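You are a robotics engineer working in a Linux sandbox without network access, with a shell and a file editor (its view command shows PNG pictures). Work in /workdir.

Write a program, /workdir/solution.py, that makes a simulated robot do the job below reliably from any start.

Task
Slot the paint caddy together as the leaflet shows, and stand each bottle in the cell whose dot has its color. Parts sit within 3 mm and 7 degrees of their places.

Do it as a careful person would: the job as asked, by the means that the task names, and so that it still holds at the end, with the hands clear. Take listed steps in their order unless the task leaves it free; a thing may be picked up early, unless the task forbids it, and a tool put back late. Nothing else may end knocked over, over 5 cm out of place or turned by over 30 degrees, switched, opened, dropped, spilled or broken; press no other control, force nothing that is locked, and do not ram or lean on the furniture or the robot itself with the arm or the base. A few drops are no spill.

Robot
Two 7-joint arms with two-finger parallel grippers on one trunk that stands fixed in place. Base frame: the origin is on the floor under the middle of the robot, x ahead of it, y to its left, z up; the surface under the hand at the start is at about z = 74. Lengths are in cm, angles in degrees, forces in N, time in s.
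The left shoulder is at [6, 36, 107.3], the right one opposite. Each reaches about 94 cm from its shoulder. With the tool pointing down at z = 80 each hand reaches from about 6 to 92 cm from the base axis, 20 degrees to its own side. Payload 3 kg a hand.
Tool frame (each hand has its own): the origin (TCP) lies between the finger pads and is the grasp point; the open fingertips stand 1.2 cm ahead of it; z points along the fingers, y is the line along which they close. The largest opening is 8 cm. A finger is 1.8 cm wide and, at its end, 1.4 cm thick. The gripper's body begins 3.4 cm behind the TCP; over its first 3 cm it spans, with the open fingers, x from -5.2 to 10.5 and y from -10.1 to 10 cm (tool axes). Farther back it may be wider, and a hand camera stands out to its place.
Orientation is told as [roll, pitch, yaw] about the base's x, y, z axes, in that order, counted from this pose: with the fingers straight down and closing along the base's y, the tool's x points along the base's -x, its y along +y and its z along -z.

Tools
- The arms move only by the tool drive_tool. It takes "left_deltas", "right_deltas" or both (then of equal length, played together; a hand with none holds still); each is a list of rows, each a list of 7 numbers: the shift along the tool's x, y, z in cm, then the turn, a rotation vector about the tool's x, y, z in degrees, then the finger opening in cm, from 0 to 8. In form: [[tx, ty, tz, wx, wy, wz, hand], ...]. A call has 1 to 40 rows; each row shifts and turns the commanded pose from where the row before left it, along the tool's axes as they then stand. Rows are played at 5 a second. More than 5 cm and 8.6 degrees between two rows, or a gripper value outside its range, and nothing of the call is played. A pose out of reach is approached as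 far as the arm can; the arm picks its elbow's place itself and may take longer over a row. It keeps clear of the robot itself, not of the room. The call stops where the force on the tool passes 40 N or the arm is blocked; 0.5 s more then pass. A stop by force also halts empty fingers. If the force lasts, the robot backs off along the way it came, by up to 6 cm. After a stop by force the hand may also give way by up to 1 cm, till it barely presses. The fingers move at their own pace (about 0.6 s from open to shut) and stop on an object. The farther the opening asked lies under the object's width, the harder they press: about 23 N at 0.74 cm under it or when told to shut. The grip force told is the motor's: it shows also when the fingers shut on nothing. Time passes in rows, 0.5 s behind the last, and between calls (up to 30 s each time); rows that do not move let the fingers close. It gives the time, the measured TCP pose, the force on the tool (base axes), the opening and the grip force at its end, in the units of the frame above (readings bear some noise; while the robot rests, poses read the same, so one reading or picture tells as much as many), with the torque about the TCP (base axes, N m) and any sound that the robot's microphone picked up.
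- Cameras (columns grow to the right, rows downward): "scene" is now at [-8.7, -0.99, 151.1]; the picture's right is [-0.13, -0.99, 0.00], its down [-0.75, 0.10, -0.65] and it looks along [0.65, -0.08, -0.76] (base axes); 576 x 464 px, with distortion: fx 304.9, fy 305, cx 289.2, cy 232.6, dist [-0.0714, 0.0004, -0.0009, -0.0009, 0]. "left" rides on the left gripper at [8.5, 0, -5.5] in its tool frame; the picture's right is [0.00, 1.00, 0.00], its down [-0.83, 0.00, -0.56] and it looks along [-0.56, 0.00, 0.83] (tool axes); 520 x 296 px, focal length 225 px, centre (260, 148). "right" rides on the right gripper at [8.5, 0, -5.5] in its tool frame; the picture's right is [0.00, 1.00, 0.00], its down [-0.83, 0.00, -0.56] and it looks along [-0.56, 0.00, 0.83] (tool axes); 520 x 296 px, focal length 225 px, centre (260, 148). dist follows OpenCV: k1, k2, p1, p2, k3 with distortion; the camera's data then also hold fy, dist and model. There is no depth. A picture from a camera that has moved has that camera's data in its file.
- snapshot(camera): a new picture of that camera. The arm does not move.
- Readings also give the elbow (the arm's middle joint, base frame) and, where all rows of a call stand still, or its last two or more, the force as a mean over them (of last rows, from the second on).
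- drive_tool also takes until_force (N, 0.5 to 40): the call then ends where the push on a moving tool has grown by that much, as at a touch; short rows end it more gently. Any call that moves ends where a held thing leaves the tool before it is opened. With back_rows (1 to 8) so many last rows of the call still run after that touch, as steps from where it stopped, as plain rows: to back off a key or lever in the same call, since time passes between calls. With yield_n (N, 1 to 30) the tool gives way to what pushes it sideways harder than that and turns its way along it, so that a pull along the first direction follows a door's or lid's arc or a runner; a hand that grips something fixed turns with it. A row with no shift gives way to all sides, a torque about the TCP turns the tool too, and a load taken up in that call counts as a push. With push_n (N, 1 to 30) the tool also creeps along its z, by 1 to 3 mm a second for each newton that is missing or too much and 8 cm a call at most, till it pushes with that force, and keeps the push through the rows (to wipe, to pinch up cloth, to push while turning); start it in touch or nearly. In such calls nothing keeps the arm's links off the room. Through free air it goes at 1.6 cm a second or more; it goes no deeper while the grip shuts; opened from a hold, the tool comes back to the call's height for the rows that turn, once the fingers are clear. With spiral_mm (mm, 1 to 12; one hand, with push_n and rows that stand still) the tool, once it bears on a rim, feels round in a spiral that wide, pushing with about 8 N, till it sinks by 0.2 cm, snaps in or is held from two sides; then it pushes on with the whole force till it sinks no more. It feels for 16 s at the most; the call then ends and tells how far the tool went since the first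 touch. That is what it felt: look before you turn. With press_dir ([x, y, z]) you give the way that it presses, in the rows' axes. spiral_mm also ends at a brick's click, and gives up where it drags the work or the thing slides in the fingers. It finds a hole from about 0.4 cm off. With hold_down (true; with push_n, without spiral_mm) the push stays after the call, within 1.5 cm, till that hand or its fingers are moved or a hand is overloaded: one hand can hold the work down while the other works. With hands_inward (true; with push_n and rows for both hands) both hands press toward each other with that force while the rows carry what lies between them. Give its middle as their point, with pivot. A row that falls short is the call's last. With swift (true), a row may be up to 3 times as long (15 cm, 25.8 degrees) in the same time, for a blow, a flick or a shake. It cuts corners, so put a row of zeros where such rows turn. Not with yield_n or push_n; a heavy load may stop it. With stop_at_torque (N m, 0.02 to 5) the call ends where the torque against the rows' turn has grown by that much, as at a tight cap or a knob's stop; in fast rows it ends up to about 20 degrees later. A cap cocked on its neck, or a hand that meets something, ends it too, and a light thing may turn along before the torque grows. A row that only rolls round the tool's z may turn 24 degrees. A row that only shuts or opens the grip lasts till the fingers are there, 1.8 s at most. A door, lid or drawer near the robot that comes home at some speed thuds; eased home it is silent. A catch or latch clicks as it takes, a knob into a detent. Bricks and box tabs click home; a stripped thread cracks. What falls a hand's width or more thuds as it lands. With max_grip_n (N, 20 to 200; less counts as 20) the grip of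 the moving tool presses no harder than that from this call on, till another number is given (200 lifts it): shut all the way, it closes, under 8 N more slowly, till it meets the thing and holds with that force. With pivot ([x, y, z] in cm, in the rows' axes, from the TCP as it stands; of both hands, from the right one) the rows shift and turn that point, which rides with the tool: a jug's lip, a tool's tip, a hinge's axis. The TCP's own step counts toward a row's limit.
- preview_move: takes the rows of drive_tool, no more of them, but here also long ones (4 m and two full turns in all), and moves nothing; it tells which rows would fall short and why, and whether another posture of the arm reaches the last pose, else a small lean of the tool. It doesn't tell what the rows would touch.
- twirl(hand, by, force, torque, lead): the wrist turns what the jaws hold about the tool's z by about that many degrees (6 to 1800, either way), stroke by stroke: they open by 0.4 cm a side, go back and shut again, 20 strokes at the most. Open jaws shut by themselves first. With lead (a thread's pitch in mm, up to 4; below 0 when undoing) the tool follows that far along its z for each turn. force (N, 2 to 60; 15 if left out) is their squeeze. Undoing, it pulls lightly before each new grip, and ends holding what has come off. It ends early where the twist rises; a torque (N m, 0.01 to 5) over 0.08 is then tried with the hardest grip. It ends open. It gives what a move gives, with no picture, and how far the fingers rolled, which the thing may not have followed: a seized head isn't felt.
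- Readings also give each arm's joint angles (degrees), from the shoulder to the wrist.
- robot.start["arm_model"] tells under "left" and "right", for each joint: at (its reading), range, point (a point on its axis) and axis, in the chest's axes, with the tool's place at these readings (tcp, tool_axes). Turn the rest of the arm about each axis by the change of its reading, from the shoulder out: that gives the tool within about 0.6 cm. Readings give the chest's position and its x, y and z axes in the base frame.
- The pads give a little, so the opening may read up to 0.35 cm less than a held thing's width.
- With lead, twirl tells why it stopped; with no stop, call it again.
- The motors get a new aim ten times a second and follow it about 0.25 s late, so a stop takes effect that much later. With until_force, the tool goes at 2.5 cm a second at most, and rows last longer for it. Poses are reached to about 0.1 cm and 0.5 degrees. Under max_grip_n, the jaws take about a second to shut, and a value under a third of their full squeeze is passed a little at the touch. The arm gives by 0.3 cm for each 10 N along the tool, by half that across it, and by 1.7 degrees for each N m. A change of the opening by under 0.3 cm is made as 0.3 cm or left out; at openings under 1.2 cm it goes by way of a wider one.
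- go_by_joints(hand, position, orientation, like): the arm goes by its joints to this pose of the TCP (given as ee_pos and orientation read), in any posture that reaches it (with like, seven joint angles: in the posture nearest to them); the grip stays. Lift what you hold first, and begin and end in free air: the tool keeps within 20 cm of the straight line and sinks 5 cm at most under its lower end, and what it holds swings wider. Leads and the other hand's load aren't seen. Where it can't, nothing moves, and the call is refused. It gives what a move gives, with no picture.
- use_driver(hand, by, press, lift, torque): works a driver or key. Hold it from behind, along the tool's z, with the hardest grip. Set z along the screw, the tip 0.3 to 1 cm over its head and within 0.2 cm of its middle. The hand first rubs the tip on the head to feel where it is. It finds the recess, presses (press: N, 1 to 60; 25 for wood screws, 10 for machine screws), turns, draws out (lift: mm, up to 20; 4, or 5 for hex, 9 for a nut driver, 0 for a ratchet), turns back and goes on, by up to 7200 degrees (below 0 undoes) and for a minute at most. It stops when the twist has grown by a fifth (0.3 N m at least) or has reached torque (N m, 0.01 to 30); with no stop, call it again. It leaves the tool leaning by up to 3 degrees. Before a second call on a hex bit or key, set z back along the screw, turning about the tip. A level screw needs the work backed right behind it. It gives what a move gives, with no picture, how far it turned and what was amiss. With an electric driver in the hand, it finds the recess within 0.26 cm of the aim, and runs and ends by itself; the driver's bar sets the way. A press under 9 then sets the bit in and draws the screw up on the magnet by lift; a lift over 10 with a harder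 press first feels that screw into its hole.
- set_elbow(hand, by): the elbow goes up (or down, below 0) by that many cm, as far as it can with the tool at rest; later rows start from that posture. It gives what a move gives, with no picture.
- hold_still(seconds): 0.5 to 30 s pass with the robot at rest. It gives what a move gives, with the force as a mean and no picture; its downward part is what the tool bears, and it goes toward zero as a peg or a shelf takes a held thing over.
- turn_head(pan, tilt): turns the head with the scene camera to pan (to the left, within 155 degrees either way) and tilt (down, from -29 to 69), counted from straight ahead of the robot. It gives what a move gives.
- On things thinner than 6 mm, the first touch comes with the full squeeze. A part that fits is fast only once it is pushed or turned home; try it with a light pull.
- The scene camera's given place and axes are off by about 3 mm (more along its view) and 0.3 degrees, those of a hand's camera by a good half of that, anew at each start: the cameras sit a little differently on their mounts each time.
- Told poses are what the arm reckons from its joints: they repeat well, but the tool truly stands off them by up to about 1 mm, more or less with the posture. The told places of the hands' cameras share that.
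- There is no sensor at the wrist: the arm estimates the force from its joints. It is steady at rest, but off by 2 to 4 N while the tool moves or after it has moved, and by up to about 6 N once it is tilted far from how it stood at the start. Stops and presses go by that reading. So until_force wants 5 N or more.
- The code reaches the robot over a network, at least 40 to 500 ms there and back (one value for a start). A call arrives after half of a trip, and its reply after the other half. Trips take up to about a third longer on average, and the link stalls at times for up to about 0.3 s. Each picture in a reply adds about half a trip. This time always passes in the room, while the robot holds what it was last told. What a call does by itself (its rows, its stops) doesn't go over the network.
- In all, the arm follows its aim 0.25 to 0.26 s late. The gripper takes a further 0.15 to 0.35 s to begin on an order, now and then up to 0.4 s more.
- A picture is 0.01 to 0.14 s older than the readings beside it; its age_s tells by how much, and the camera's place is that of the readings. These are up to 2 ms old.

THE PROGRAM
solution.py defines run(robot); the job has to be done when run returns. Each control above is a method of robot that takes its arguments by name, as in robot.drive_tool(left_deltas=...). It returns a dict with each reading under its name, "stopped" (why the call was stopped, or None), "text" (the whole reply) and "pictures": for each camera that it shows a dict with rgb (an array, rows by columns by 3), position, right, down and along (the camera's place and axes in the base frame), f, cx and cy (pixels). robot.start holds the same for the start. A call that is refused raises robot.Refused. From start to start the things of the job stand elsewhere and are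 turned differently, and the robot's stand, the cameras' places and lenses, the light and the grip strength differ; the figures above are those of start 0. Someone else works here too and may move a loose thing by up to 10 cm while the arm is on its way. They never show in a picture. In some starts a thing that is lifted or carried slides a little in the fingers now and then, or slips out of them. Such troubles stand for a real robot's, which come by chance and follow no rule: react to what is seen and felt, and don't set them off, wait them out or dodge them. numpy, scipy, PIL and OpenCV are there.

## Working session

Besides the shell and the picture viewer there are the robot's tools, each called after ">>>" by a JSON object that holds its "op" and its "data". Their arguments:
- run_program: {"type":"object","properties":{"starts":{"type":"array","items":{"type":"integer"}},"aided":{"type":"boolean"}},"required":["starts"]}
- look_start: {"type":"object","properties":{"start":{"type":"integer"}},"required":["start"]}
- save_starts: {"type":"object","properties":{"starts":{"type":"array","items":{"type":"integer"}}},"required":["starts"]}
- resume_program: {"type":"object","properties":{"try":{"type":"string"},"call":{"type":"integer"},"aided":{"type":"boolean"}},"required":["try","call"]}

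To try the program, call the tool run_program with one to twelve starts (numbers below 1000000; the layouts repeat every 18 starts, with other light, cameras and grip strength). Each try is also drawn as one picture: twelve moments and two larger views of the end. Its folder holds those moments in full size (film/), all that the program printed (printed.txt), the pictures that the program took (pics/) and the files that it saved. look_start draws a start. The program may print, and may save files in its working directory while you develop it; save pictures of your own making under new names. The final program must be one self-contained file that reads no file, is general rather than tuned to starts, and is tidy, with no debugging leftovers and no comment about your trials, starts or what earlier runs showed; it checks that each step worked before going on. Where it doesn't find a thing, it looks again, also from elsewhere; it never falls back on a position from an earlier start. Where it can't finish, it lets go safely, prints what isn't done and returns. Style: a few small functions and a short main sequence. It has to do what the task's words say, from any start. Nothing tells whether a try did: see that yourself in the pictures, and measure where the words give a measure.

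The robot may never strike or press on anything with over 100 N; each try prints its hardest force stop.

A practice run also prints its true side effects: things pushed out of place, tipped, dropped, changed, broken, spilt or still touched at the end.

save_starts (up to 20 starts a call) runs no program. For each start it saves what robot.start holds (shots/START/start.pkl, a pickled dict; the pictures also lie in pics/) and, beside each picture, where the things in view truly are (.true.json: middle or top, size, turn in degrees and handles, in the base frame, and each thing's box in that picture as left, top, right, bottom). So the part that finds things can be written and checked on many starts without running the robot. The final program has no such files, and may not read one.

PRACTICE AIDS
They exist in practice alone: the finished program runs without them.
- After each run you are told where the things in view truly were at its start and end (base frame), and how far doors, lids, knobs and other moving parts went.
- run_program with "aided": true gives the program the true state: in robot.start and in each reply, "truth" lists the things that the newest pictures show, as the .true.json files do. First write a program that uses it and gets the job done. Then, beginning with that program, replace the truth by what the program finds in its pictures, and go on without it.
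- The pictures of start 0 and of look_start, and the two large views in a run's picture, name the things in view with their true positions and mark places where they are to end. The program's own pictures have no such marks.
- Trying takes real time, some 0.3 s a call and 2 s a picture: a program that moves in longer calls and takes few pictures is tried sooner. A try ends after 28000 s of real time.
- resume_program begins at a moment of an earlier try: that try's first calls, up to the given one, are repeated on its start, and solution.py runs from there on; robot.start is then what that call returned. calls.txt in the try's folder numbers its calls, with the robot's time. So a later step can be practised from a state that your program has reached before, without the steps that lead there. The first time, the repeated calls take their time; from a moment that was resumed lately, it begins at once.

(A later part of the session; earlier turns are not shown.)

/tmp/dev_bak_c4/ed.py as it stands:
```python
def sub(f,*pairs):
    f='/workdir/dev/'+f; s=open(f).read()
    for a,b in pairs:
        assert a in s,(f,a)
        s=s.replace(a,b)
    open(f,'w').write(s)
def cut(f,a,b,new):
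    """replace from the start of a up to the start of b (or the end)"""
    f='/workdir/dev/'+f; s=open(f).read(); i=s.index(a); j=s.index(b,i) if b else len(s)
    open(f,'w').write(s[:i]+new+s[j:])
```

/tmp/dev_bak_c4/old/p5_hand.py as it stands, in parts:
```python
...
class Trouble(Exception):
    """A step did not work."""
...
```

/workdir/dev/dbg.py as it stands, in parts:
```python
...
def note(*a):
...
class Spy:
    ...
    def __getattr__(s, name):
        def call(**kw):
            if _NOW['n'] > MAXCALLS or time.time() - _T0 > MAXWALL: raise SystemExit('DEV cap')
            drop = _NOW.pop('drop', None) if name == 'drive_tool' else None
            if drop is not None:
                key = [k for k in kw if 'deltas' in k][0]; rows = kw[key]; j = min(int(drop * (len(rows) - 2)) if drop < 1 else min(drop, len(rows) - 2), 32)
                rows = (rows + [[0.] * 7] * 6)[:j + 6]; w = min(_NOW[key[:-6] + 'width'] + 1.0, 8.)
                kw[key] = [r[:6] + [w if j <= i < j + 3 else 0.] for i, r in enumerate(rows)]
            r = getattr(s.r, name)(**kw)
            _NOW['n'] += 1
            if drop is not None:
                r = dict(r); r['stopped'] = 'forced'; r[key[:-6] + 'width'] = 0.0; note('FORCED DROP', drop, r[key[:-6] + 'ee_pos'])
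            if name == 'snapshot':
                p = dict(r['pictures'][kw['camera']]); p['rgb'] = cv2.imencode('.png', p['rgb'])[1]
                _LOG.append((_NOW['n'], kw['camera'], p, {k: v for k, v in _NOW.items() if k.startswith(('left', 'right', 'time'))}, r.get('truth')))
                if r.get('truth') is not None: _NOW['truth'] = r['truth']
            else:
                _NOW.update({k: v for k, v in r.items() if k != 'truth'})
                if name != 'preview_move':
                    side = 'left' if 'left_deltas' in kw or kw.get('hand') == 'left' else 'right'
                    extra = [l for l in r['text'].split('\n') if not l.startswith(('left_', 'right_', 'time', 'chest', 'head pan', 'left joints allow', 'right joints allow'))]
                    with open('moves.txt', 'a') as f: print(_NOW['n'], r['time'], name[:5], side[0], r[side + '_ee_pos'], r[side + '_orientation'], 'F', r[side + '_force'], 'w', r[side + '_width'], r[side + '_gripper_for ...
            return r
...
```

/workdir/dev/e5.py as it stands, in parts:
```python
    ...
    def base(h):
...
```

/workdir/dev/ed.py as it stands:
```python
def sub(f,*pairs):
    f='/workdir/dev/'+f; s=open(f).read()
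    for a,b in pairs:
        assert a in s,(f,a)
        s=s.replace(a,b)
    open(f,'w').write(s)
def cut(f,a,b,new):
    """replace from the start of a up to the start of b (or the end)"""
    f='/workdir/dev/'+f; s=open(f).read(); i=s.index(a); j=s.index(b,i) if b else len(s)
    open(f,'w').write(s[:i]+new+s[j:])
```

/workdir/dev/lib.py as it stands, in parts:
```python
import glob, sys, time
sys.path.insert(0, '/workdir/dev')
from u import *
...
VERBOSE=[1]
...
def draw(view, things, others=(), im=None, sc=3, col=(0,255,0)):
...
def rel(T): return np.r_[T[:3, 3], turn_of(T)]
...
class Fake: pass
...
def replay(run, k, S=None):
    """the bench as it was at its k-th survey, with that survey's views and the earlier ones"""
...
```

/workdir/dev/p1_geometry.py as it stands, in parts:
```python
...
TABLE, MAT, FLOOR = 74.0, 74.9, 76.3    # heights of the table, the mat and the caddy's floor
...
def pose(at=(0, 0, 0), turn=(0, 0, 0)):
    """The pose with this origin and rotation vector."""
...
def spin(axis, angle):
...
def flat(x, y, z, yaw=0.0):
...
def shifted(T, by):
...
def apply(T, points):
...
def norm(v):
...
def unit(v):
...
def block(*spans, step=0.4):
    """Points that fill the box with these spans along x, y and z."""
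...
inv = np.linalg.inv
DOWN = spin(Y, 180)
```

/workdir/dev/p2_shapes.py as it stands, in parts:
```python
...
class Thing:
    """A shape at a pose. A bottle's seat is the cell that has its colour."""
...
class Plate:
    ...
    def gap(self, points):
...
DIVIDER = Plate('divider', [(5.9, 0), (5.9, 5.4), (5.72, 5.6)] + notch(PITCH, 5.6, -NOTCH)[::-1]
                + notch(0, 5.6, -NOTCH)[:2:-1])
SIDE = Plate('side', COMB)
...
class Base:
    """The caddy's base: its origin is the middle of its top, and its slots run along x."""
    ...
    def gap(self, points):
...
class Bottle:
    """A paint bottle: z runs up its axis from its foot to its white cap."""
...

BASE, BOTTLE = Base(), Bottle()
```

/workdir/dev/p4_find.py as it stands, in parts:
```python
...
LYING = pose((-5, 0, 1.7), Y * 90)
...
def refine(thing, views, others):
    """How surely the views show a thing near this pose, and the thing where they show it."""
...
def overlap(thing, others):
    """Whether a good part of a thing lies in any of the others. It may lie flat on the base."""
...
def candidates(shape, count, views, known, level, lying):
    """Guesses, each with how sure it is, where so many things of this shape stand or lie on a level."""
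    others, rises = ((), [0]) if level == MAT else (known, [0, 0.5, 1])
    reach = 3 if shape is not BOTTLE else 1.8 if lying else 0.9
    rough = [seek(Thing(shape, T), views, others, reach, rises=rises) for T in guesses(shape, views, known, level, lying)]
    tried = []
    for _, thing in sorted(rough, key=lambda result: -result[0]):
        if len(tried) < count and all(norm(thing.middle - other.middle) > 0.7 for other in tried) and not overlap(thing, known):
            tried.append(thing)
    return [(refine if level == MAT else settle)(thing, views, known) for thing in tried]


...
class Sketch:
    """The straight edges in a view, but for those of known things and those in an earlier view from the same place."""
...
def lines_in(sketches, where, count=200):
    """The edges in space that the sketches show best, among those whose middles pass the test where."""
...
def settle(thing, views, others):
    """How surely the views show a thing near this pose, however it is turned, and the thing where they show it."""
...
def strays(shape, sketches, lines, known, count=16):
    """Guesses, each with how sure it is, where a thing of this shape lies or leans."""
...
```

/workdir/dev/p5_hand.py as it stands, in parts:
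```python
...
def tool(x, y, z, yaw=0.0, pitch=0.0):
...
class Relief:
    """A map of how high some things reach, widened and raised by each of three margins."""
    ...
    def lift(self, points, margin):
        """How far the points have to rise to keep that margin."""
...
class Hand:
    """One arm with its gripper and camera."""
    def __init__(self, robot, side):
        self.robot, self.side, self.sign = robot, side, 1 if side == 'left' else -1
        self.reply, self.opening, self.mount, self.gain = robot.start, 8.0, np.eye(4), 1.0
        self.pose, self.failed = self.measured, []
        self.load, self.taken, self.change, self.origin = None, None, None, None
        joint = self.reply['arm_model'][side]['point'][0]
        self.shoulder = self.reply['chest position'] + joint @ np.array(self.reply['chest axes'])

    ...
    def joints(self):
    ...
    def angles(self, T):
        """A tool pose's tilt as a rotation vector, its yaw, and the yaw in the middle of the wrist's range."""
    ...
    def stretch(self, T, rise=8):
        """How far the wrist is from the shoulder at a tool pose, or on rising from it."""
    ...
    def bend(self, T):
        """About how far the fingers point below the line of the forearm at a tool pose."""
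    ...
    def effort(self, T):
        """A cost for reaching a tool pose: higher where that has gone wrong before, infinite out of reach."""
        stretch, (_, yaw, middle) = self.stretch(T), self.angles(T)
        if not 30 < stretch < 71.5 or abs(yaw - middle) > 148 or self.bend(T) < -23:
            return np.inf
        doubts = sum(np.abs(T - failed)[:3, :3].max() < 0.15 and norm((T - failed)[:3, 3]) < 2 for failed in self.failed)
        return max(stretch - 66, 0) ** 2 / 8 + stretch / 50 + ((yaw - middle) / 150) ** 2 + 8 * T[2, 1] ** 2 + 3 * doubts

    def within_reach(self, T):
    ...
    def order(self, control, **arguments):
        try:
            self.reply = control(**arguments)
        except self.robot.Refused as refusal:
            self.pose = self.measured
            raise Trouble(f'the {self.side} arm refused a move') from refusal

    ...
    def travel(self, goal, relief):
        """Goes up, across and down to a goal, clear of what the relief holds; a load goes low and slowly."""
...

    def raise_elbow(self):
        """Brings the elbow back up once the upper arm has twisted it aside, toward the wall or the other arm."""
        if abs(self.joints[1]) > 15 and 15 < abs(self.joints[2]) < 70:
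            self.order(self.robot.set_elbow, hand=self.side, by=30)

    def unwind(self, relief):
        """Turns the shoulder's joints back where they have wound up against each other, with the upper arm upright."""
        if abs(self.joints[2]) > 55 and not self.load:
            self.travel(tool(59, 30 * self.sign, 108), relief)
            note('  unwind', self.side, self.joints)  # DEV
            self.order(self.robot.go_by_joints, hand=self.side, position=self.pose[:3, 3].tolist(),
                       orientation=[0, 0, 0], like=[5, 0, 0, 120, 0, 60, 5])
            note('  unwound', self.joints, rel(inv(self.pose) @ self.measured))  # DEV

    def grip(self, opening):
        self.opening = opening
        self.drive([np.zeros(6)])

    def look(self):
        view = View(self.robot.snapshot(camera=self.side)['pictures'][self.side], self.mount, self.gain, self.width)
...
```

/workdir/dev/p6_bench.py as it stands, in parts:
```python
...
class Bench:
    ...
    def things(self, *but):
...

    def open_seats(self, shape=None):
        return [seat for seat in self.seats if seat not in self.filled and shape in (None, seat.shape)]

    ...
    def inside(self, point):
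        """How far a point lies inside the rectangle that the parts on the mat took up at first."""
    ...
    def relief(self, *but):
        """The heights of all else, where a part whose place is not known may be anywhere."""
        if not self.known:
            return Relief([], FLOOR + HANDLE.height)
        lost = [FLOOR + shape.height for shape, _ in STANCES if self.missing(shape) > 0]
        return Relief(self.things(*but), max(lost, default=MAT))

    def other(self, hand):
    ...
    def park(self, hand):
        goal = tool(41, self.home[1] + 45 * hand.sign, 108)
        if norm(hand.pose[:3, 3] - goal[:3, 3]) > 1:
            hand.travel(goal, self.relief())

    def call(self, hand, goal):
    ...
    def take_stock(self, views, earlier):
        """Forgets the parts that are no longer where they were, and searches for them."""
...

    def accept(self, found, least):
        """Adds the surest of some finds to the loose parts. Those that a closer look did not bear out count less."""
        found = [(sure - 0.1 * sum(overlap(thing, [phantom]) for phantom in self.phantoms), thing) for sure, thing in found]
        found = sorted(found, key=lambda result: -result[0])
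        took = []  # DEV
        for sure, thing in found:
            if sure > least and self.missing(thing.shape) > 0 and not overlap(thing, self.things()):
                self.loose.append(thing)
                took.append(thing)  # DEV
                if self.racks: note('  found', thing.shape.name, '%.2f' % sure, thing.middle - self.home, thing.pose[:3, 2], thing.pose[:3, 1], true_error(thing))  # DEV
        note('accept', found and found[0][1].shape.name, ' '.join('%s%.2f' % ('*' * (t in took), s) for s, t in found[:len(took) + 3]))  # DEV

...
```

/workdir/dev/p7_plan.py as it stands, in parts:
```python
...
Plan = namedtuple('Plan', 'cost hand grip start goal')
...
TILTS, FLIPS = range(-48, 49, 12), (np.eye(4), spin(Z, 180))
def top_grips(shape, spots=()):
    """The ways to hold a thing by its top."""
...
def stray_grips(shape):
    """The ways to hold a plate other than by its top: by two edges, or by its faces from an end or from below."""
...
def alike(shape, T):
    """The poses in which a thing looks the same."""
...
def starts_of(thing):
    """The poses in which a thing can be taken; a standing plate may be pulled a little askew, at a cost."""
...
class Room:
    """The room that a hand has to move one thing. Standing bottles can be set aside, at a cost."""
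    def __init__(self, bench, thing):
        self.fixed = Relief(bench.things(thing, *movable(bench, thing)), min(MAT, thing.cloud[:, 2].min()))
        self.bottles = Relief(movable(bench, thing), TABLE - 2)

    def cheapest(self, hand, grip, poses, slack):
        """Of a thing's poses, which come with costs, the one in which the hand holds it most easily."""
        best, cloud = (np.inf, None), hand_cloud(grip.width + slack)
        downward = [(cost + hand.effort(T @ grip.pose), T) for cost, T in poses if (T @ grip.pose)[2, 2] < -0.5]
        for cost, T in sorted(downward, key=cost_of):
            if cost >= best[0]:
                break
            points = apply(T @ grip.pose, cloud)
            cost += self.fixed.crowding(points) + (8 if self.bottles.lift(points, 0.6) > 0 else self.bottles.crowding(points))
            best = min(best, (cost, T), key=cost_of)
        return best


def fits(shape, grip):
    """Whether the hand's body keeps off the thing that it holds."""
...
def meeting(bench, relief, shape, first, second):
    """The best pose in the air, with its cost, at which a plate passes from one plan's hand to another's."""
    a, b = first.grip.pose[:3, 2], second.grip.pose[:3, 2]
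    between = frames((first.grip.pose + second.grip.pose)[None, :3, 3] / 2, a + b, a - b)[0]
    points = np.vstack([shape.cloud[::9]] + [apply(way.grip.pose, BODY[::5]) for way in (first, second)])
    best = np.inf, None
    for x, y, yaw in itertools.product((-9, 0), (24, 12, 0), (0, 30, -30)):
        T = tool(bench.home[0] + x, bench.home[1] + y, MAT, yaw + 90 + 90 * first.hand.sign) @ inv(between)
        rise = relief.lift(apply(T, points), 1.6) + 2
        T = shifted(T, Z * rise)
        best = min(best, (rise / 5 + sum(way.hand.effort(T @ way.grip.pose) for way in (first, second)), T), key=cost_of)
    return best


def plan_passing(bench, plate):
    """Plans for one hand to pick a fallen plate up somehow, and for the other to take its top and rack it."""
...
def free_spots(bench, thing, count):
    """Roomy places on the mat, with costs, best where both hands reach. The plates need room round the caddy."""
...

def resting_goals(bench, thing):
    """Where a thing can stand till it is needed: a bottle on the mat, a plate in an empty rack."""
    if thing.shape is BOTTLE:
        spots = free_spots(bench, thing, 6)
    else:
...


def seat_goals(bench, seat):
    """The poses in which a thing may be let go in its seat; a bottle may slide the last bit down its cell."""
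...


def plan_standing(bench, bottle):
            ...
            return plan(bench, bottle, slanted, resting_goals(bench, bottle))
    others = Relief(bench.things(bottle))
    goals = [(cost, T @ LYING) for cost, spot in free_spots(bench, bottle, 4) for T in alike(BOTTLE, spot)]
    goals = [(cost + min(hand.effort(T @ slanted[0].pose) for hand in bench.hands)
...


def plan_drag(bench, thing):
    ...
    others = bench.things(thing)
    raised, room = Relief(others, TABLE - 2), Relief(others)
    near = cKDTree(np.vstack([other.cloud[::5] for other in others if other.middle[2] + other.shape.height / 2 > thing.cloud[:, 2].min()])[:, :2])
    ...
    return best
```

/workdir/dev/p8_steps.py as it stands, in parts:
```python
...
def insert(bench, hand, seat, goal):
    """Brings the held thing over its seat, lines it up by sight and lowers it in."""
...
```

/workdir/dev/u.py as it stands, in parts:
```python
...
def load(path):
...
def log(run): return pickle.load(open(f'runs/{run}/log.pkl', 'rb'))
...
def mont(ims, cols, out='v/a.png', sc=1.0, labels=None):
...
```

View /workdir/v/a.png

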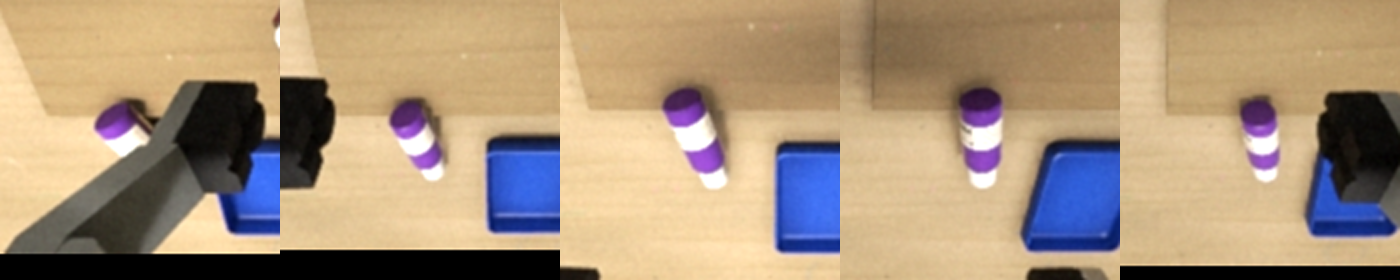

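```bash
cd /workdir; python3 - <<'E'
import sys; sys.path.insert(0,'/workdir/dev')
from lib import *
VERBOSE[0]=0
b,V,E=replay('021_start105',9); c=np.array([77.4,-30.2,76.1]); known=b.things()
b.loose=[]; known=b.things()
th=Thing(BOTTLE,flat(*c,0)@spin(Y,10)@pose(-1.7*Z)@LYING); s,t2=settle(th,V,known); print('true %.2f'%s,t2.middle,t2.pose[:3,2])
for s,t in candidates(BOTTLE,15,V,known,MAT,True):
    if norm(t.middle-c)<5:
        s2,t3=settle(t,V,known); print('%.2f'%s,t.middle-c,t.pose[:3,2],'settle %.2f'%s2,t3.middle-c,t3.pose[:3,2])
sk=[Sketch(v,known,e) for v,e in zip(V,E)]
lines=lines_in(sk,lambda p:(b.inside(p)>-14)&(p[:,2]-MAT<np.maximum(18+3*b.inside(p),4)))
print(len(lines),[(l-c).round(1).tolist() for l in lines if norm(l.mean(0)-c)<5][:5])
print([('%.2f'%s,(t.middle-c).round(1).tolist()) for s,t in strays(BOTTLE,sk,lines,known)][:8])
E
```

```text
true 0.50 [ 77.43 -30.25  75.91] [ 0.97  0.18 -0.13]
0.46 [ 0.09 -0.05  0.65] [ 0.97  0.22 -0.  ] settle 0.69 [-0.23 -0.13  0.15] [ 0.96  0.22 -0.15]
0.43 [-0.04 -0.32 -0.49] [ 0.96  0.29 -0.  ] settle 0.68 [-0.21 -0.12  0.12] [ 0.96  0.22 -0.15]
200 [[[-1.7, 1.7, -1.7], [5.0, 2.5, -1.6]], [[-1.3, 2.2, -1.5], [4.0, 2.1, -1.8]], [[-2.2, 2.2, -1.5], [1.6, 2.1, -1.7]], [[-4.5, 2.3, 1.2], [5.1, 2.5, -1.8]], [[3.8, 1.6, -0.1], [1.8, -1.6, 1.8]]]
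[('0.23', [-4.8, 1.0, 1.4]), ('0.30', [2.4, 0.6, -1.2]), ('0.21', [-0.7, 41.6, -1.1]), ('0.19', [-4.7, 2.2, 0.6]), ('0.18', [-1.2, 39.3, -0.4]), ('0.20', [-3.7, 1.2, -0.1]), ('0.00', [-16.8, 28.5, 0.6]), ('0.25', [3.8, 0.6, -1.1])]
```

```bash
cd /workdir; python3 - <<'E'
import sys; sys.path.insert(0,'dev')
from ed import *
sub('p4_find.py',("""    return [(refine if level == MAT else settle)(thing, views, known) for thing in tried]
""","""    found = [settle(thing, views, known) for thing in tried if lying or level > MAT]
    if level > MAT:
        return found
    return [refine(thing, views, known) for thing in tried] + [(sure - 0.08, thing) for sure, thing in found]
"""))
E
grep -E "TROUBLE|FALLEN|found|PASS|DRAG|CLEAR|FORCED" runs/021_start103/notes.txt | tail -8 | cut -c1-200;  python3 - <<'E'
import sys; sys.path.insert(0,'/workdir/dev')
from lib import *
VERBOSE[0]=0
b,V,E=replay('021_start103',-1)
th=[t for t in b.loose if t.shape is SIDE][0]; print(th.middle-b.base[:3,3],th.pose[:3,:3].T)
ims=[draw(v,[th],sc=1) for v in V[1:3]]
mont(ims,2,sc=1.3)
E
```

```text
[160 328] TROUBLE the divider slipped out of the fingers
[194 386]   found divider 0.60 [ 3.47 15.41  1.18] [-0. -0.  1.] [0. 1. 0.] err [-0.05 -0.01  0.13] tilt 0
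[259 508] FORCED DROP 11 [58.25, 28.88, 85.27]
[259 512] TROUBLE the side slipped out of the fingers
[293 570]   found side 0.60 [ 0.48 29.6   0.09] [0.36 0.93 0.02] [-0.01 -0.02  1.  ] err [-0.13 -0.02  0.14] tilt 90
[293 570] TROUBLE no side can be reached
[327 648] TROUBLE no side can be reached
[361 712] TROUBLE no side can be reached
[ 0.24 29.65  0.35] [[-0.93  0.36  0.  ]
 [-0.01 -0.02  1.  ]
 [ 0.36  0.93  0.02]]
```

View /workdir/v/a.png

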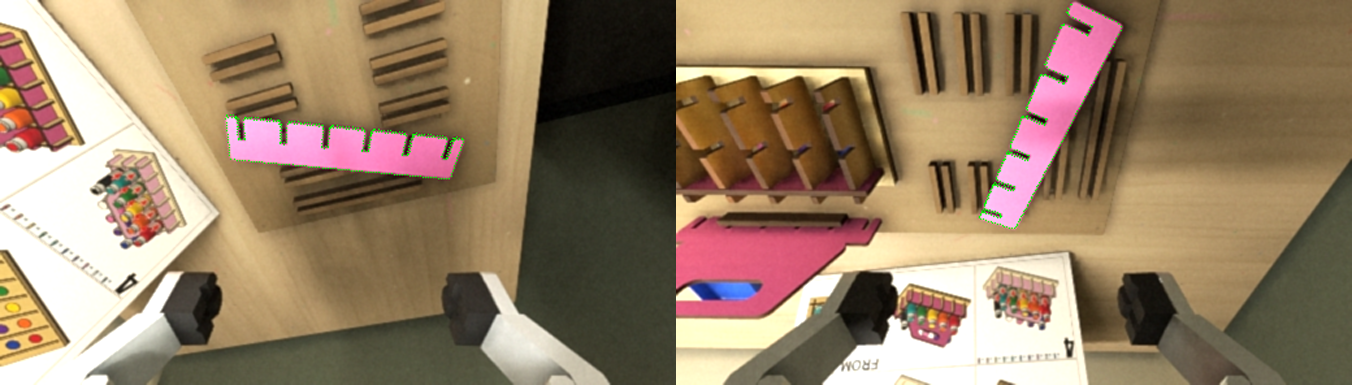

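```bash
cd /workdir; cat > dev/t_pass.py <<'E'
import sys; sys.path.insert(0,'/workdir/dev')
from lib import *
VERBOSE[0]=0
run,k=sys.argv[1].split(':')
bench,V,E=replay(run,int(k)); bench.take_stock(V,E)
plate=[t for t in bench.loose if t.fallen and t.shape is not BOTTLE][0]
shape, room, relief = plate.shape, Room(bench, plate), bench.relief(plate)
starts, goals, wide = starts_of(plate), resting_goals(bench, plate), (4.6, -4.6) if shape is DIVIDER else ()
firsts = [Plan(grip.cost + cost, hand, grip, start, None) for grip in stray_grips(shape) if fits(shape, grip)
          for hand in bench.hands for cost, start in [room.cheapest(hand, grip, starts, grip.slack)] if cost<np.inf]
seconds = [Plan(grip.cost + cost, hand, grip, None, goal) for top in top_grips(shape, wide) for flip in FLIPS
           for grip in [top._replace(pose=top.pose @ flip)] if fits(shape, grip)
           for hand in bench.hands for cost, goal in [room.cheapest(hand, grip, goals, 0.6)] if cost<np.inf]
print(len(goals),Counter(p.hand.side for p in firsts),Counter(p.hand.side for p in seconds))
for p in sorted(firsts,key=cost_of)[:6]: print(p.hand.side,'%.1f'%p.cost,rel(p.grip.pose).round(1))
E
python3 dev/t_pass.py 021_start103:-1
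```

```text
4 Counter({'left': 7}) Counter({'left': 50})
left 3.7 [ 0.   1.2  2.4 90.   0.   0. ]
left 4.7 [ 4.4  1.2  2.4 90.   0.   0. ]
left 4.9 [-4.4  1.2  2.4 90.   0.   0. ]
left 5.2 [ 0.   1.   2.3 84.   0.   0. ]
left 5.5 [ 8.8  1.2  2.4 90.   0.   0. ]
left 5.9 [-8.8  1.2  2.4 90.   0.   0. ]
```

```bash
cd /workdir; python3 - <<'E'
import sys,re; sys.path.insert(0,'/workdir/dev')
from lib import *
rows=[]; allsw=[]
for f in glob.glob('runs/02[01]_*/moves.txt'):
    last={}
    for l in open(f):
        w=l.split(); br=re.findall(r'\[([^\]]*)\]',l)
        p,o=[np.array([float(x) for x in br[k].split(',')]) for k in (0,1)]; e=np.array([float(x) for x in br[3].split()])
        s=w[3]; S=np.array([6,36 if s=='l' else -36,107.3])
        zt=(Rotation.from_euler('xyz',o,degrees=True).as_matrix()@DOWN[:3,:3])[:,2]
        a=unit(p-21*zt-S); side=unit(np.cross(a,Z)); sw=np.degrees(np.arctan2((e-S)@side,(e-S)@np.cross(side,a)))
        if w[2]=='set_e' and s in last: rows.append((abs(last[s][0]),abs(sw),norm(e-last[s][1])))
        allsw.append(abs(sw))
        last[s]=(sw,e)
R=np.array(rows)
for a in range(0,60,5):
    m=(R[:,0]>=a)&(R[:,0]<a+5+100*(a==55))
    if m.any(): print(a,m.sum(),'after %.0f'%np.median(R[m,1]),'moved %.1f'%np.median(R[m,2]),'none %.2f'%np.mean(R[m,2]<1.5))
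print(np.percentile(allsw,[50,75,90,97,99,99.9]))
E
```

```text
0 41 after 4 moved 0.0 none 1.00
5 408 after 8 moved 0.0 none 0.99
10 458 after 10 moved 0.0 none 0.59
15 166 after 10 moved 2.4 none 0.12
20 31 after 14 moved 2.4 none 0.16
25 13 after 11 moved 6.4 none 0.00
30 5 after 13 moved 6.2 none 0.00
35 4 after 8 moved 9.5 none 0.00
40 1 after 2 moved 19.3 none 0.00
45 6 after 5 moved 19.2 none 0.00
50 1 after 8 moved 19.8 none 0.00
55 2 after 6 moved 31.0 none 0.00
[  4.74   8.92  13.38  18.78  27.7  100.46]
```

```bash
cd /workdir; python3 - <<'E'
import sys; sys.path.insert(0,'dev')
from ed import *
cut('p5_hand.py','    def raise_elbow(self):','    def grip(self','''    def raise_elbow(self):
        """Brings the elbow back up once it has swung aside, toward the wall or the other arm."""
        axis = unit(self.pose[:3, 3] - 21 * self.pose[:3, 2] - self.shoulder)
        aside, elbow = unit(np.cross(axis, Z)), self.reply[self.side + '_elbow'] - self.shoulder
        if abs(elbow @ aside) > 0.25 * elbow @ np.cross(aside, axis):
            self.order(self.robot.set_elbow, hand=self.side, by=30)

    def unwind(self, relief):
        """Brings an empty arm that is stuck, or whose joints have wound up, back to an easy posture."""
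        if (self.stuck or abs(self.joints[2]) > 55 or abs(self.joints[4]) > 100) and not self.load:
            goal = tool(59, 30 * self.sign, 110)
            with suppress(Trouble):
                self.travel(goal, relief)
            note('  unwind', self.side, self.joints, self.pose[:3, 3])  # DEV
            self.order(self.robot.go_by_joints, hand=self.side, position=goal[:3, 3].tolist(),
                       orientation=[0, 0, 0], like=[5, 0, 0, 120, 0, 60, 5])
            self.pose, self.stuck = self.measured, False

''')
sub('p5_hand.py',("self.pose, self.failed = self.measured, []","self.pose, self.failed, self.stuck = self.measured, [], False"),
("""            self.pose = self.measured
            raise Trouble(f'the {self.side} hand did not get where it should')""","""            self.pose, self.stuck = self.measured, True
            raise Trouble(f'the {self.side} hand did not get where it should')"""),
("""        stretch, (_, yaw, middle) = self.stretch(T), self.angles(T)
        if not 30 < stretch < 71.5 or abs(yaw - middle) > 148 or self.bend(T) < -23:
""","""        stretch, bend, (_, yaw, middle) = self.stretch(T), self.bend(T), self.angles(T)
        if not 30 < stretch < 71.5 or abs(yaw - middle) > 148 or bend < -23:
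"""),
("""        return max(stretch - 66, 0) ** 2 / 8 + stretch / 50 + ((yaw - middle) / 150) ** 2 + 8 * T[2, 1] ** 2 + 3 * doubts
""","""        return (max(stretch - 66, 0) ** 2 / 8 + stretch / 50 + max(25 - bend, 0) / 8 + ((yaw - middle) / 150) ** 2
                + 8 * T[2, 1] ** 2 + 3 * doubts)
"""))
sub('p6_bench.py',("""        if norm(hand.pose[:3, 3] - goal[:3, 3]) > 1:
""","""        if norm(hand.pose[:3, 3] - goal[:3, 3]) > 1:
            hand.unwind(self.relief())
"""),
('''        """Adds the surest of some finds to the loose parts. Those that a closer look did not bear out count less."""
        found = [(sure - 0.1 * sum(overlap(thing, [phantom]) for phantom in self.phantoms), thing) for sure, thing in found]
        found = sorted(found, key=lambda result: -result[0])
''','''        """Adds the surest of some finds to the loose parts."""
        found = sorted(((sure - self.doubt(thing), thing) for sure, thing in found), key=lambda result: -result[0])
'''),
('''    def accept(self, found, least):''','''    def doubt(self, thing):
        """How much less a find counts: if a closer look did not bear it out before, or if it rests on nothing known."""
        ground = MAT if not self.racks or self.inside(thing.middle) > -8 else TABLE
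        floats = thing.cloud[:, 2].min() > ground + 0.5 and all(
            other.shape.gap(apply(inv(other.pose), thing.cloud[::3])).min() > 0.7 for other in self.things())
        return 0.15 * floats + 0.1 * sum(overlap(thing, [phantom]) for phantom in self.phantoms)

    def accept(self, found, least):'''))
cut('p7_plan.py','def resting_goals(','def seat_goals','''def rack_spots(bench, plate):
    """The places in empty racks, with costs. From a short rack a plate may stick out, but not behind the mat."""
    for rack in bench.racks:
        others, short = Relief(bench.things(plate, rack), TABLE - 2), rack.shape.plate.length < plate.shape.length
        for T in (rack.pose @ pose(X * x) for x in ((-2.3, 2.3) if short else (0,))):
            cloud = apply(T, plate.shape.cloud)
            if others.lift(cloud, 0.6) < 0 and cloud[:, 0].max() < bench.area[1][0] + 1:
                yield norm(rack.middle - plate.middle) / 20 + 2 * (rack.shape.plate is not plate.shape) + 3 * short, T


def resting_goals(bench, thing):
    """Where a thing can stand till it is needed: a bottle on the mat, a plate in an empty rack."""
    spots = free_spots(bench, thing, 6) if thing.shape is BOTTLE else rack_spots(bench, thing)
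    return [(cost, T) for cost, spot in spots for T in alike(thing.shape, spot)]


''')
sub('dbg.py',("'E', np.round(r[side + '_elbow']).astype(int),","'E', np.round(r[side + '_elbow']).astype(int), 'q', *np.round(r[side + '_joint angles']).astype(int),"))
E
python3 dev/t_s4.py 021_start103:-1 021_start105:9 021_start96:-1 021_start98:4  2>&1 | grep -v -E "^(find_caddy|seats|paints|  caddy|loose)" | cut -c1-200
```

```text
021_start103:-1 4.1s missing 0
bottle [ 23.28 -31.62  -0.6 ] [ 1.   -0.04  0.  ] [0.04 1.   0.  ]
   right 25.7 [ -0.3   0.    4.1 113.3   0.  139.9] 3.4 0.0 from [ -0. -12.   0. 178.] to [-12.   0.   0.  90.] 0.7s
   the bottle does not lie flat 0.0s
side [ 0.23 29.65  0.34] [0.36 0.93 0.02] [-0.01 -0.02  1.  ]
   left 4.0 [ 0.   1.2  2.4 90.   0.   0. ] 4.8 0.8 from [  1.  -0.   0. -21.] to [ -45.    0.    0. -192.] 1.6s
   right 9.1 [   8.8    0.     4.    -0.  -168.    -0. ] 0.6 0.0 from [45.  0. -0.  0.] to [  0. -12.   0. 180.] 1.6s
   the side cannot be drawn into the open 0.2s
accept bottle 0.27 0.25 0.23
accept bottle 0.46 0.46 0.33
accept bottle 0.31 0.30 0.25
  found bottle 0.46 [ 17.46 -30.47   0.56] [ 0.96  0.22 -0.15] [-0.22  0.97  0.  ] 
accept bottle *0.46 0.46 0.33 0.32
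021_start105:9 42.7s missing 0
bottle [ 17.6  -30.36   0.  ] [ 0.96  0.22 -0.15] [-0.22  0.97  0.  ]
   right 4.6 [-0.4  0.   4.2  0.  90.   0. ] 3.4 0.0 from [-2.  8.  0. 13.] to [ 0. -0.  0. 90.] 0.3s
   the bottle does not lie flat 0.0s
021_start96:-1 3.0s missing 0
divider [1.38 8.15 0.32] [-0.05 -1.   -0.  ] [-0.01 -0.    1.  ]
   right 5.8 [  -4.6    1.2    2.8    0.  -127.3  127.3] 5.6 0.8 from [ 0. -0.  0. -3.] to [ 39. -22.   0. 150.] 0.9s
   left 2.8 [  4.6   0.    4.8 180.    0.    0. ] 0.6 0.0 from [-39.  22.   0. -30.] to [ 0.  0. -0. -0.] 0.9s
  drag left -17.9 [-16.85  -2.22   0.  ] [ -0.  -0.   0. -60.]
accept side 0.21
accept side 0.41 0.24 0.18
  found side 0.41 [-9.33 21.09 -0.04] [ 0.04 -0.97 -0.23] [ 0.01 -0.23  0.97] 
accept side *0.41 0.24 0.21 0.18
021_start98:4 38.2s missing 0
bottle [-10.37 -47.48  -0.29] [-0.05 -1.    0.  ] [ 1.   -0.05  0.  ]
   right 17.3 [ -0.3   0.    1.9 139.9   0.  113.3] 3.4 0.0 from [12. -1.  0. 87.] to [12. -0.  0. 90.] 0.9s
   the bottle does not lie flat 0.0s
bottle [-16.46 -46.87  -0.43] [ 0.01 -1.   -0.  ] [1.   0.01 0.  ]
   no hand can move the bottle as it should 0.8s
   the bottle does not lie flat 0.0s
side [-9.33 21.07 -0.22] [ 0.04 -0.97 -0.23] [ 0.01 -0.23  0.97]
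   right 7.9 [  -8.8    1.2    2.4    0.  -127.3  127.3] 4.8 0.8 from [13.  1. -0.  2.] to [ 39. -22.   0. 150.] 3.9s
   left 1.9 [  0.   0.   4. 180.   0.   0.] 0.6 0.0 from [-39.  22.   0. -30.] to [ 0.  0. -0. -0.] 3.9s
  drag right 3.6 [-2.3  -5.54  0.  ] [ 0. -0.  0. 90.]
```

```bash
cd /workdir; python3 - <<'E'
import sys,re; sys.path.insert(0,'/workdir/dev')
from lib import *
for f in sorted(glob.glob('runs/021_*/notes.txt')):
    run=f.split('/')[1]; ns=[int(l[1:].split()[0]) for l in open(f) if 'PASS' in l]
    if not ns: continue
    L={n:(cam,rd) for n,cam,p,rd,tr in pickle.load(open(f'runs/{run}/log.pkl','rb'))}
    r=Fake(); r.start=pickle.load(open(f'runs/{run}/dumps.pkl','rb'))[0]['start']
    for n in ns:
        cam,rd=L[n]; h=Hand(r,cam); h.reply=rd; T=h.measured
        print(run[4:],n,cam,T[:3,3].round(),np.hstack(h.angles(T)[:2]).round(),'bend %.0f'%h.bend(T),'q',np.round(h.joints))
E
```

```text
start104 190 left [54. 22. 83.] [-39.  22.   0. -18.] bend 39 q [-25.  31.  31. 123.  30.  55. -37.]
start104 449 right [53. 31. 86.] [ 38. -22.   0. 138.] bend -5 q [ 40.  56.  12.  83. -43.  -2. -51.]
start104 622 left [60. 25. 85.] [ -36.  -21.    0. -114.] bend -15 q [ -40.   29.   50.  132.   71.   13. -180.]
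start96 411 right [62. 11. 86.] [ 39. -23.   0. 138.] bend -17 q [ 10.  48.  30. 110. -16. -13. -98.]
start98 296 left [64. 10. 84.] [ -35.  -21.    0. -127.] bend -16 q [ -25.   45.   53.  124.   39.   -6. -158.]
start98 361 left [56. 10. 84.] [ -45.   -0.    0. -155.] bend -7 q [ -23.   34.   46.  128.   55.   24. -192.]
start98 439 right [54. 16. 84.] [ 38. -23.   0. 150.] bend -20 q [ 38.  45.   2. 109. -41. -21. -68.]
start99 397 left [53. 23. 84.] [-39.  22.   0. -54.] bend 41 q [-17.  26.  21. 124.  36.  59. -77.]
```

```bash
cd /workdir; python3 - <<'E'
import sys; sys.path.insert(0,'dev')
from ed import *
cut('p7_plan.py',"    for x, y, yaw in itertools.product((-9, 0), (24, 12, 0), (0, 30, -30)):","    return best\n\n\ndef plan_passing","""    for x, y, yaw, pitch in itertools.product((-9, 0, 8), (24, 12, 0), (0, 30, -30), (0, 18)):
        T = tool(bench.home[0] + x, bench.home[1] + y, MAT, 0, pitch) @ spin(Z, -yaw - 90 - 90 * first.hand.sign) @ inv(between)
        rise = relief.lift(apply(T, points), 1.6) + 2
        T = shifted(T, Z * rise)
        best = min(best, (rise / 5 + sum(way.hand.effort(T @ way.grip.pose) for way in (first, second)), T), key=cost_of)
""")
E
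cat > dev/t_meet.py <<'E'
import sys; sys.path.insert(0,'/workdir/dev')
from lib import *
VERBOSE[0]=0
for a in sys.argv[1:]:
    run,n=a.split(':'); D=pickle.load(open(f'runs/{run}/dumps.pkl','rb')); k=max(i for i,d in enumerate(D) if d['n']<int(n))
    b,V,E=replay(run,k); b.take_stock(V,E)
    for th in b.loose:
        if th.fallen and th.shape is not BOTTLE:
            t=time.time()
            try: f,s=plan_passing(b,th)
            except NoWay as e: print(a,e); continue
            print(a,th.shape.name,'%.1fs'%(time.time()-t),f.goal[:3,3].round(),*[(w.hand.side,np.hstack(w.hand.angles(f.goal@w.grip.pose)[:2]).round().tolist(),'bend %.0f'%w.hand.bend(f.goal@w.grip.pose),'st %.0f'%w.hand.stretch(f.goal@w.grip.pose)) for w in (f,s)])
E
python3 dev/t_meet.py 021_start104:449 021_start104:622 021_start96:411 021_start98:296 & python3 dev/t_meet.py 021_start98:361 021_start98:439 021_start103:361 021_start99:397; wait
```

```text
021_start104:449 side 3.9s [45. 33. 86.] ('right', [46.0, 14.0, -0.0, 160.0], 'bend 19', 'st 68') ('left', [-46.0, 14.0, 0.0, 8.0], 'bend 43', 'st 40')
021_start104:622 no hand can pick the fallen divider up
021_start104:622 divider 0.8s [57. 24. 84.] ('left', [-43.0, 15.0, 0.0, -137.0], 'bend 38', 'st 52') ('right', [43.0, 15.0, -0.0, -4.0], 'bend 19', 'st 62')
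021_start96:411 divider 1.5s [65. 12. 84.] ('right', [46.0, 14.0, -0.0, 160.0], 'bend 34', 'st 68') ('left', [-46.0, 14.0, 0.0, -172.0], 'bend 35', 'st 55')
021_start98:296 side 1.8s [64.  9. 90.] ('left', [-41.0, 15.0, 0.0, -151.0], 'bend 42', 'st 63') ('right', [41.0, 15.0, -0.0, -29.0], 'bend 34', 'st 61')
021_start98:361 side 2.7s [64.  9. 90.] ('left', [-41.0, 15.0, 0.0, -151.0], 'bend 42', 'st 63') ('right', [41.0, 15.0, -0.0, -29.0], 'bend 34', 'st 61')
021_start98:439 side 7.4s [58. 17. 87.] ('right', [46.0, 14.0, -0.0, 160.0], 'bend 22', 'st 64') ('left', [-46.0, 14.0, 0.0, -172.0], 'bend 32', 'st 46')
021_start103:361 side 2.7s [70. 19. 85.] ('left', [-46.0, 14.0, 0.0, -160.0], 'bend 46', 'st 61') ('right', [46.0, 14.0, -0.0, -8.0], 'bend 24', 'st 63')
021_start99:397 side 4.7s [74. 10. 86.] ('left', [-46.0, 14.0, 0.0, -148.0], 'bend 49', 'st 67') ('right', [46.0, 14.0, -0.0, -8.0], 'bend 35', 'st 64')
```

```bash
cd /workdir; python3 - <<'E'
import sys; sys.path.insert(0,'dev')
from ed import *
sub('p2_shapes.py',("""BASE, BOTTLE = Base(), Bottle()""",'''class Leaflet:
    """The room that the hands leave to the leaflet, which leans back behind the mat, told from the base."""
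    cloud = apply(pose((18, 20, TABLE - FLOOR), Y * 20), block((0, 0), (-23, 23), (0, 30)))


BASE, BOTTLE, LEAFLET = Base(), Bottle(), Leaflet()'''))
sub('p6_bench.py',("""    def open_seats(self""","""    def obstacles(self, *but):
        return self.things(*but) + [Thing(LEAFLET, pose(self.home))]

    def open_seats(self"""),("return Relief(self.things(*but), max(lost","return Relief(self.obstacles(*but), max(lost"))
sub('p7_plan.py',("self.fixed = Relief(bench.things(thing,","self.fixed = Relief(bench.obstacles(thing,"),
("Relief(bench.things(plate, rack), TABLE - 2)","Relief(bench.obstacles(plate, rack), TABLE - 2)"),
('''            cloud = apply(T, plate.shape.cloud)
            if others.lift(cloud, 0.6) < 0 and cloud[:, 0].max() < bench.area[1][0] + 1:
''','''            if others.lift(apply(T, plate.shape.cloud), 0.6) < 0:
'''),("From a short rack a plate may stick out, but not behind the mat.","A plate that is too long for a rack sticks out at one end."),
("    others = Relief(bench.things(bottle))\n","    others = Relief(bench.obstacles(bottle))\n"),
("raised, room = Relief(others, TABLE - 2), Relief(others)","raised, room = Relief(others, TABLE - 2), Relief(bench.obstacles(thing))"))
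E
python3 dev/t_meet.py 021_start104:449 021_start96:411 021_start98:296 & python3 dev/t_meet.py 021_start98:439 021_start103:361 021_start99:397; wait; grep -E "TROUBLE|FALLEN|found|PASS|DRAG|CLEAR|FORCED" runs/021_start104/notes.txt | cut -c1-150 | head -40
```

```text
021_start104:449 side 4.1s [45. 33. 86.] ('right', [46.0, 14.0, -0.0, 160.0], 'bend 19', 'st 68') ('left', [-46.0, 14.0, 0.0, 8.0], 'bend 43', 'st 40')
021_start96:411 divider 1.6s [57. 12. 84.] ('right', [46.0, 14.0, -0.0, 160.0], 'bend 17', 'st 61') ('left', [-46.0, 14.0, 0.0, -172.0], 'bend 22', 'st 47')
021_start98:296 side 2.1s [56. 21. 90.] ('left', [-41.0, 15.0, 0.0, -151.0], 'bend 38', 'st 54') ('right', [41.0, 15.0, -0.0, -29.0], 'bend 24', 'st 60')
021_start98:439 side 7.3s [58. 17. 87.] ('right', [46.0, 14.0, -0.0, 160.0], 'bend 22', 'st 64') ('left', [-46.0, 14.0, 0.0, -172.0], 'bend 32', 'st 46')
021_start103:361 side 2.8s [62. 31. 85.] ('left', [-46.0, 14.0, 0.0, -160.0], 'bend 50', 'st 54') ('right', [46.0, 14.0, -0.0, 172.0], 'bend 18', 'st 64')
021_start99:397 side 4.7s [59.  6. 90.] ('right', [46.0, 14.0, -0.0, -20.0], 'bend 30', 'st 63') ('left', [-46.0, 14.0, 0.0, -172.0], 'bend 27', 'st 53')
[143 267] FORCED DROP 2 [64.85, 27.71, 83.52]
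[143 269] TROUBLE the divider slipped out of the fingers
[178 328]   found divider 0.61 [ 6.86 18.94  0.26] [-0.   -1.   -0.03] [-0.01 -0.03  1.  ] err [0.05 0.04 0.05] tilt 90
[178 328] TAKE divider FALLEN [ 6.9  19.12  0.35] left cost 4.5 grip [  2.   1.   3. -90.  -0.   0.] 5.6 pick [ 2. -0.  0. -0.] put [-39.  22.   0. -1
[190 374]   PASS [  -5.    0.    5.   19.   -0. -179.] [ 52.  24.  81.  47.  -1. -24.] [ 39. -22.   0. 150.] seen [ 0.01 -0.01  0.   -0.07 -0.    0.09
[317 595] FORCED DROP 13 [55.58, 33.7, 89.68]
[317 599] TROUBLE the side slipped out of the fingers
[352 657]   found side 0.72 [ 2.14 18.41  0.2 ] [-0.47 -0.88 -0.04] [-0.02 -0.03  1.  ] err [ 0.03  0.01 -0.  ] tilt 90
[352 657] CLEAR
[397 754] DRAG side [ 2.19 18.58  0.31] by [-17.85  -2.35   0.  ] left [ -0.  -0.   0. -60.]
[434 830]   found side 0.71 [-9.39 20.44  0.25] [ 0.03 -1.   -0.03] [-0.   -0.03  1.  ] err [ 0.1  -0.06  0.05] tilt 90
[434 830] TAKE side FALLEN [-9.29 20.66  0.35] right cost 4.0 grip [ -9.   0.   2. -90.  -0.   0.] 4.8 pick [ 2. -0.  0.  2.] put [ 39. -22.   0. 138.
[449 886]   PASS [   0.    0.    4.  -19.    0. -179.] [ 45.  35.  85.  30.  53. 135.] [-39.  22.   0. -30.] seen [ 0.06  0.01  0.   -0.16  0.2   0.41
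[563 1093] TROUBLE the side does not go into its place
[606 1172]   found divider 0.58 [-0.26 12.78  0.34] [-0.05  1.   -0.03] [-0.01  0.03  1.  ] err [ 0.03 -0.02  0.13] tilt 90
[606 1172] TAKE divider FALLEN [-0.13 13.    0.43] left cost 7.6 grip [  2.   1.   3.   0. 120. 134.] 5.6 pick [-8. -1.  0.  3.] put [ -37.  -21.    0
[622 1228]   PASS [ -5.   0.   5.   0. -36.   0.] [57. 23. 84. 31. 43. 44.] [37. 21. -0. 34.] seen [ 0.   -0.01 -0.01 -0.2  -0.01 -0.01] 0.70 err [0.0
[675 1336] TAKE divider FALLEN [-0.03  1.95  2.1 ] left cost 10.1 grip [ 0.  0.  5.  0. -0.  0.] 0.6 pick [ 9.  0. -0.  1.] put [-0. -0.  0. -0.] 74.9
[785 1534] TROUBLE the side is not home in its place
[821 1594]   found side 0.65 [ 4.25 -0.23  2.65] [-0.   -0.03  1.  ] [-1.   -0.01 -0.  ] err [ 0.04 -0.04 -0.06] tilt 3
[821 1594] TAKE side FALLEN [ 4.4  -0.01  2.71] left cost 11.0 grip [ -9.   0.   4.   0. -24.   0.] 0.6 pick [-23.  -0.   0. -89.] put [  -0.   24.   
[902 1766] TROUBLE the side is not home in its place
[938 1826]   found side 0.64 [ 4.26 -0.23  2.65] [-0.   -0.02  1.  ] [-1.   -0.01 -0.  ] err [ 0.05 -0.03 -0.06] tilt 3
[938 1826] TAKE side FALLEN [ 4.41 -0.01  2.71] left cost 12.9 grip [ -9.   0.   4.   0. -12.   0.] 0.6 pick [-11.  -0.   0. -89.] put [  -0.   12.   
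[990 1940] TAKE divider FALLEN [0.2  6.61 2.42] left cost 4.2 grip [ 0.  0.  5.  0. -0.  0.] 0.6 pick [ 0. -4.  0.  1.] put [ 0. -0.  0.  0.] 74.9
[1215 2364] FORCED DROP 2 [57.83, -7.4, 93.06]
[1215 2366] TROUBLE the bottle slipped out of the fingers
[1251 2430]   found bottle 0.41 [ -3.01 -21.68   3.44] [-0.  0.  1.] [ 0.  1. -0.] 
```

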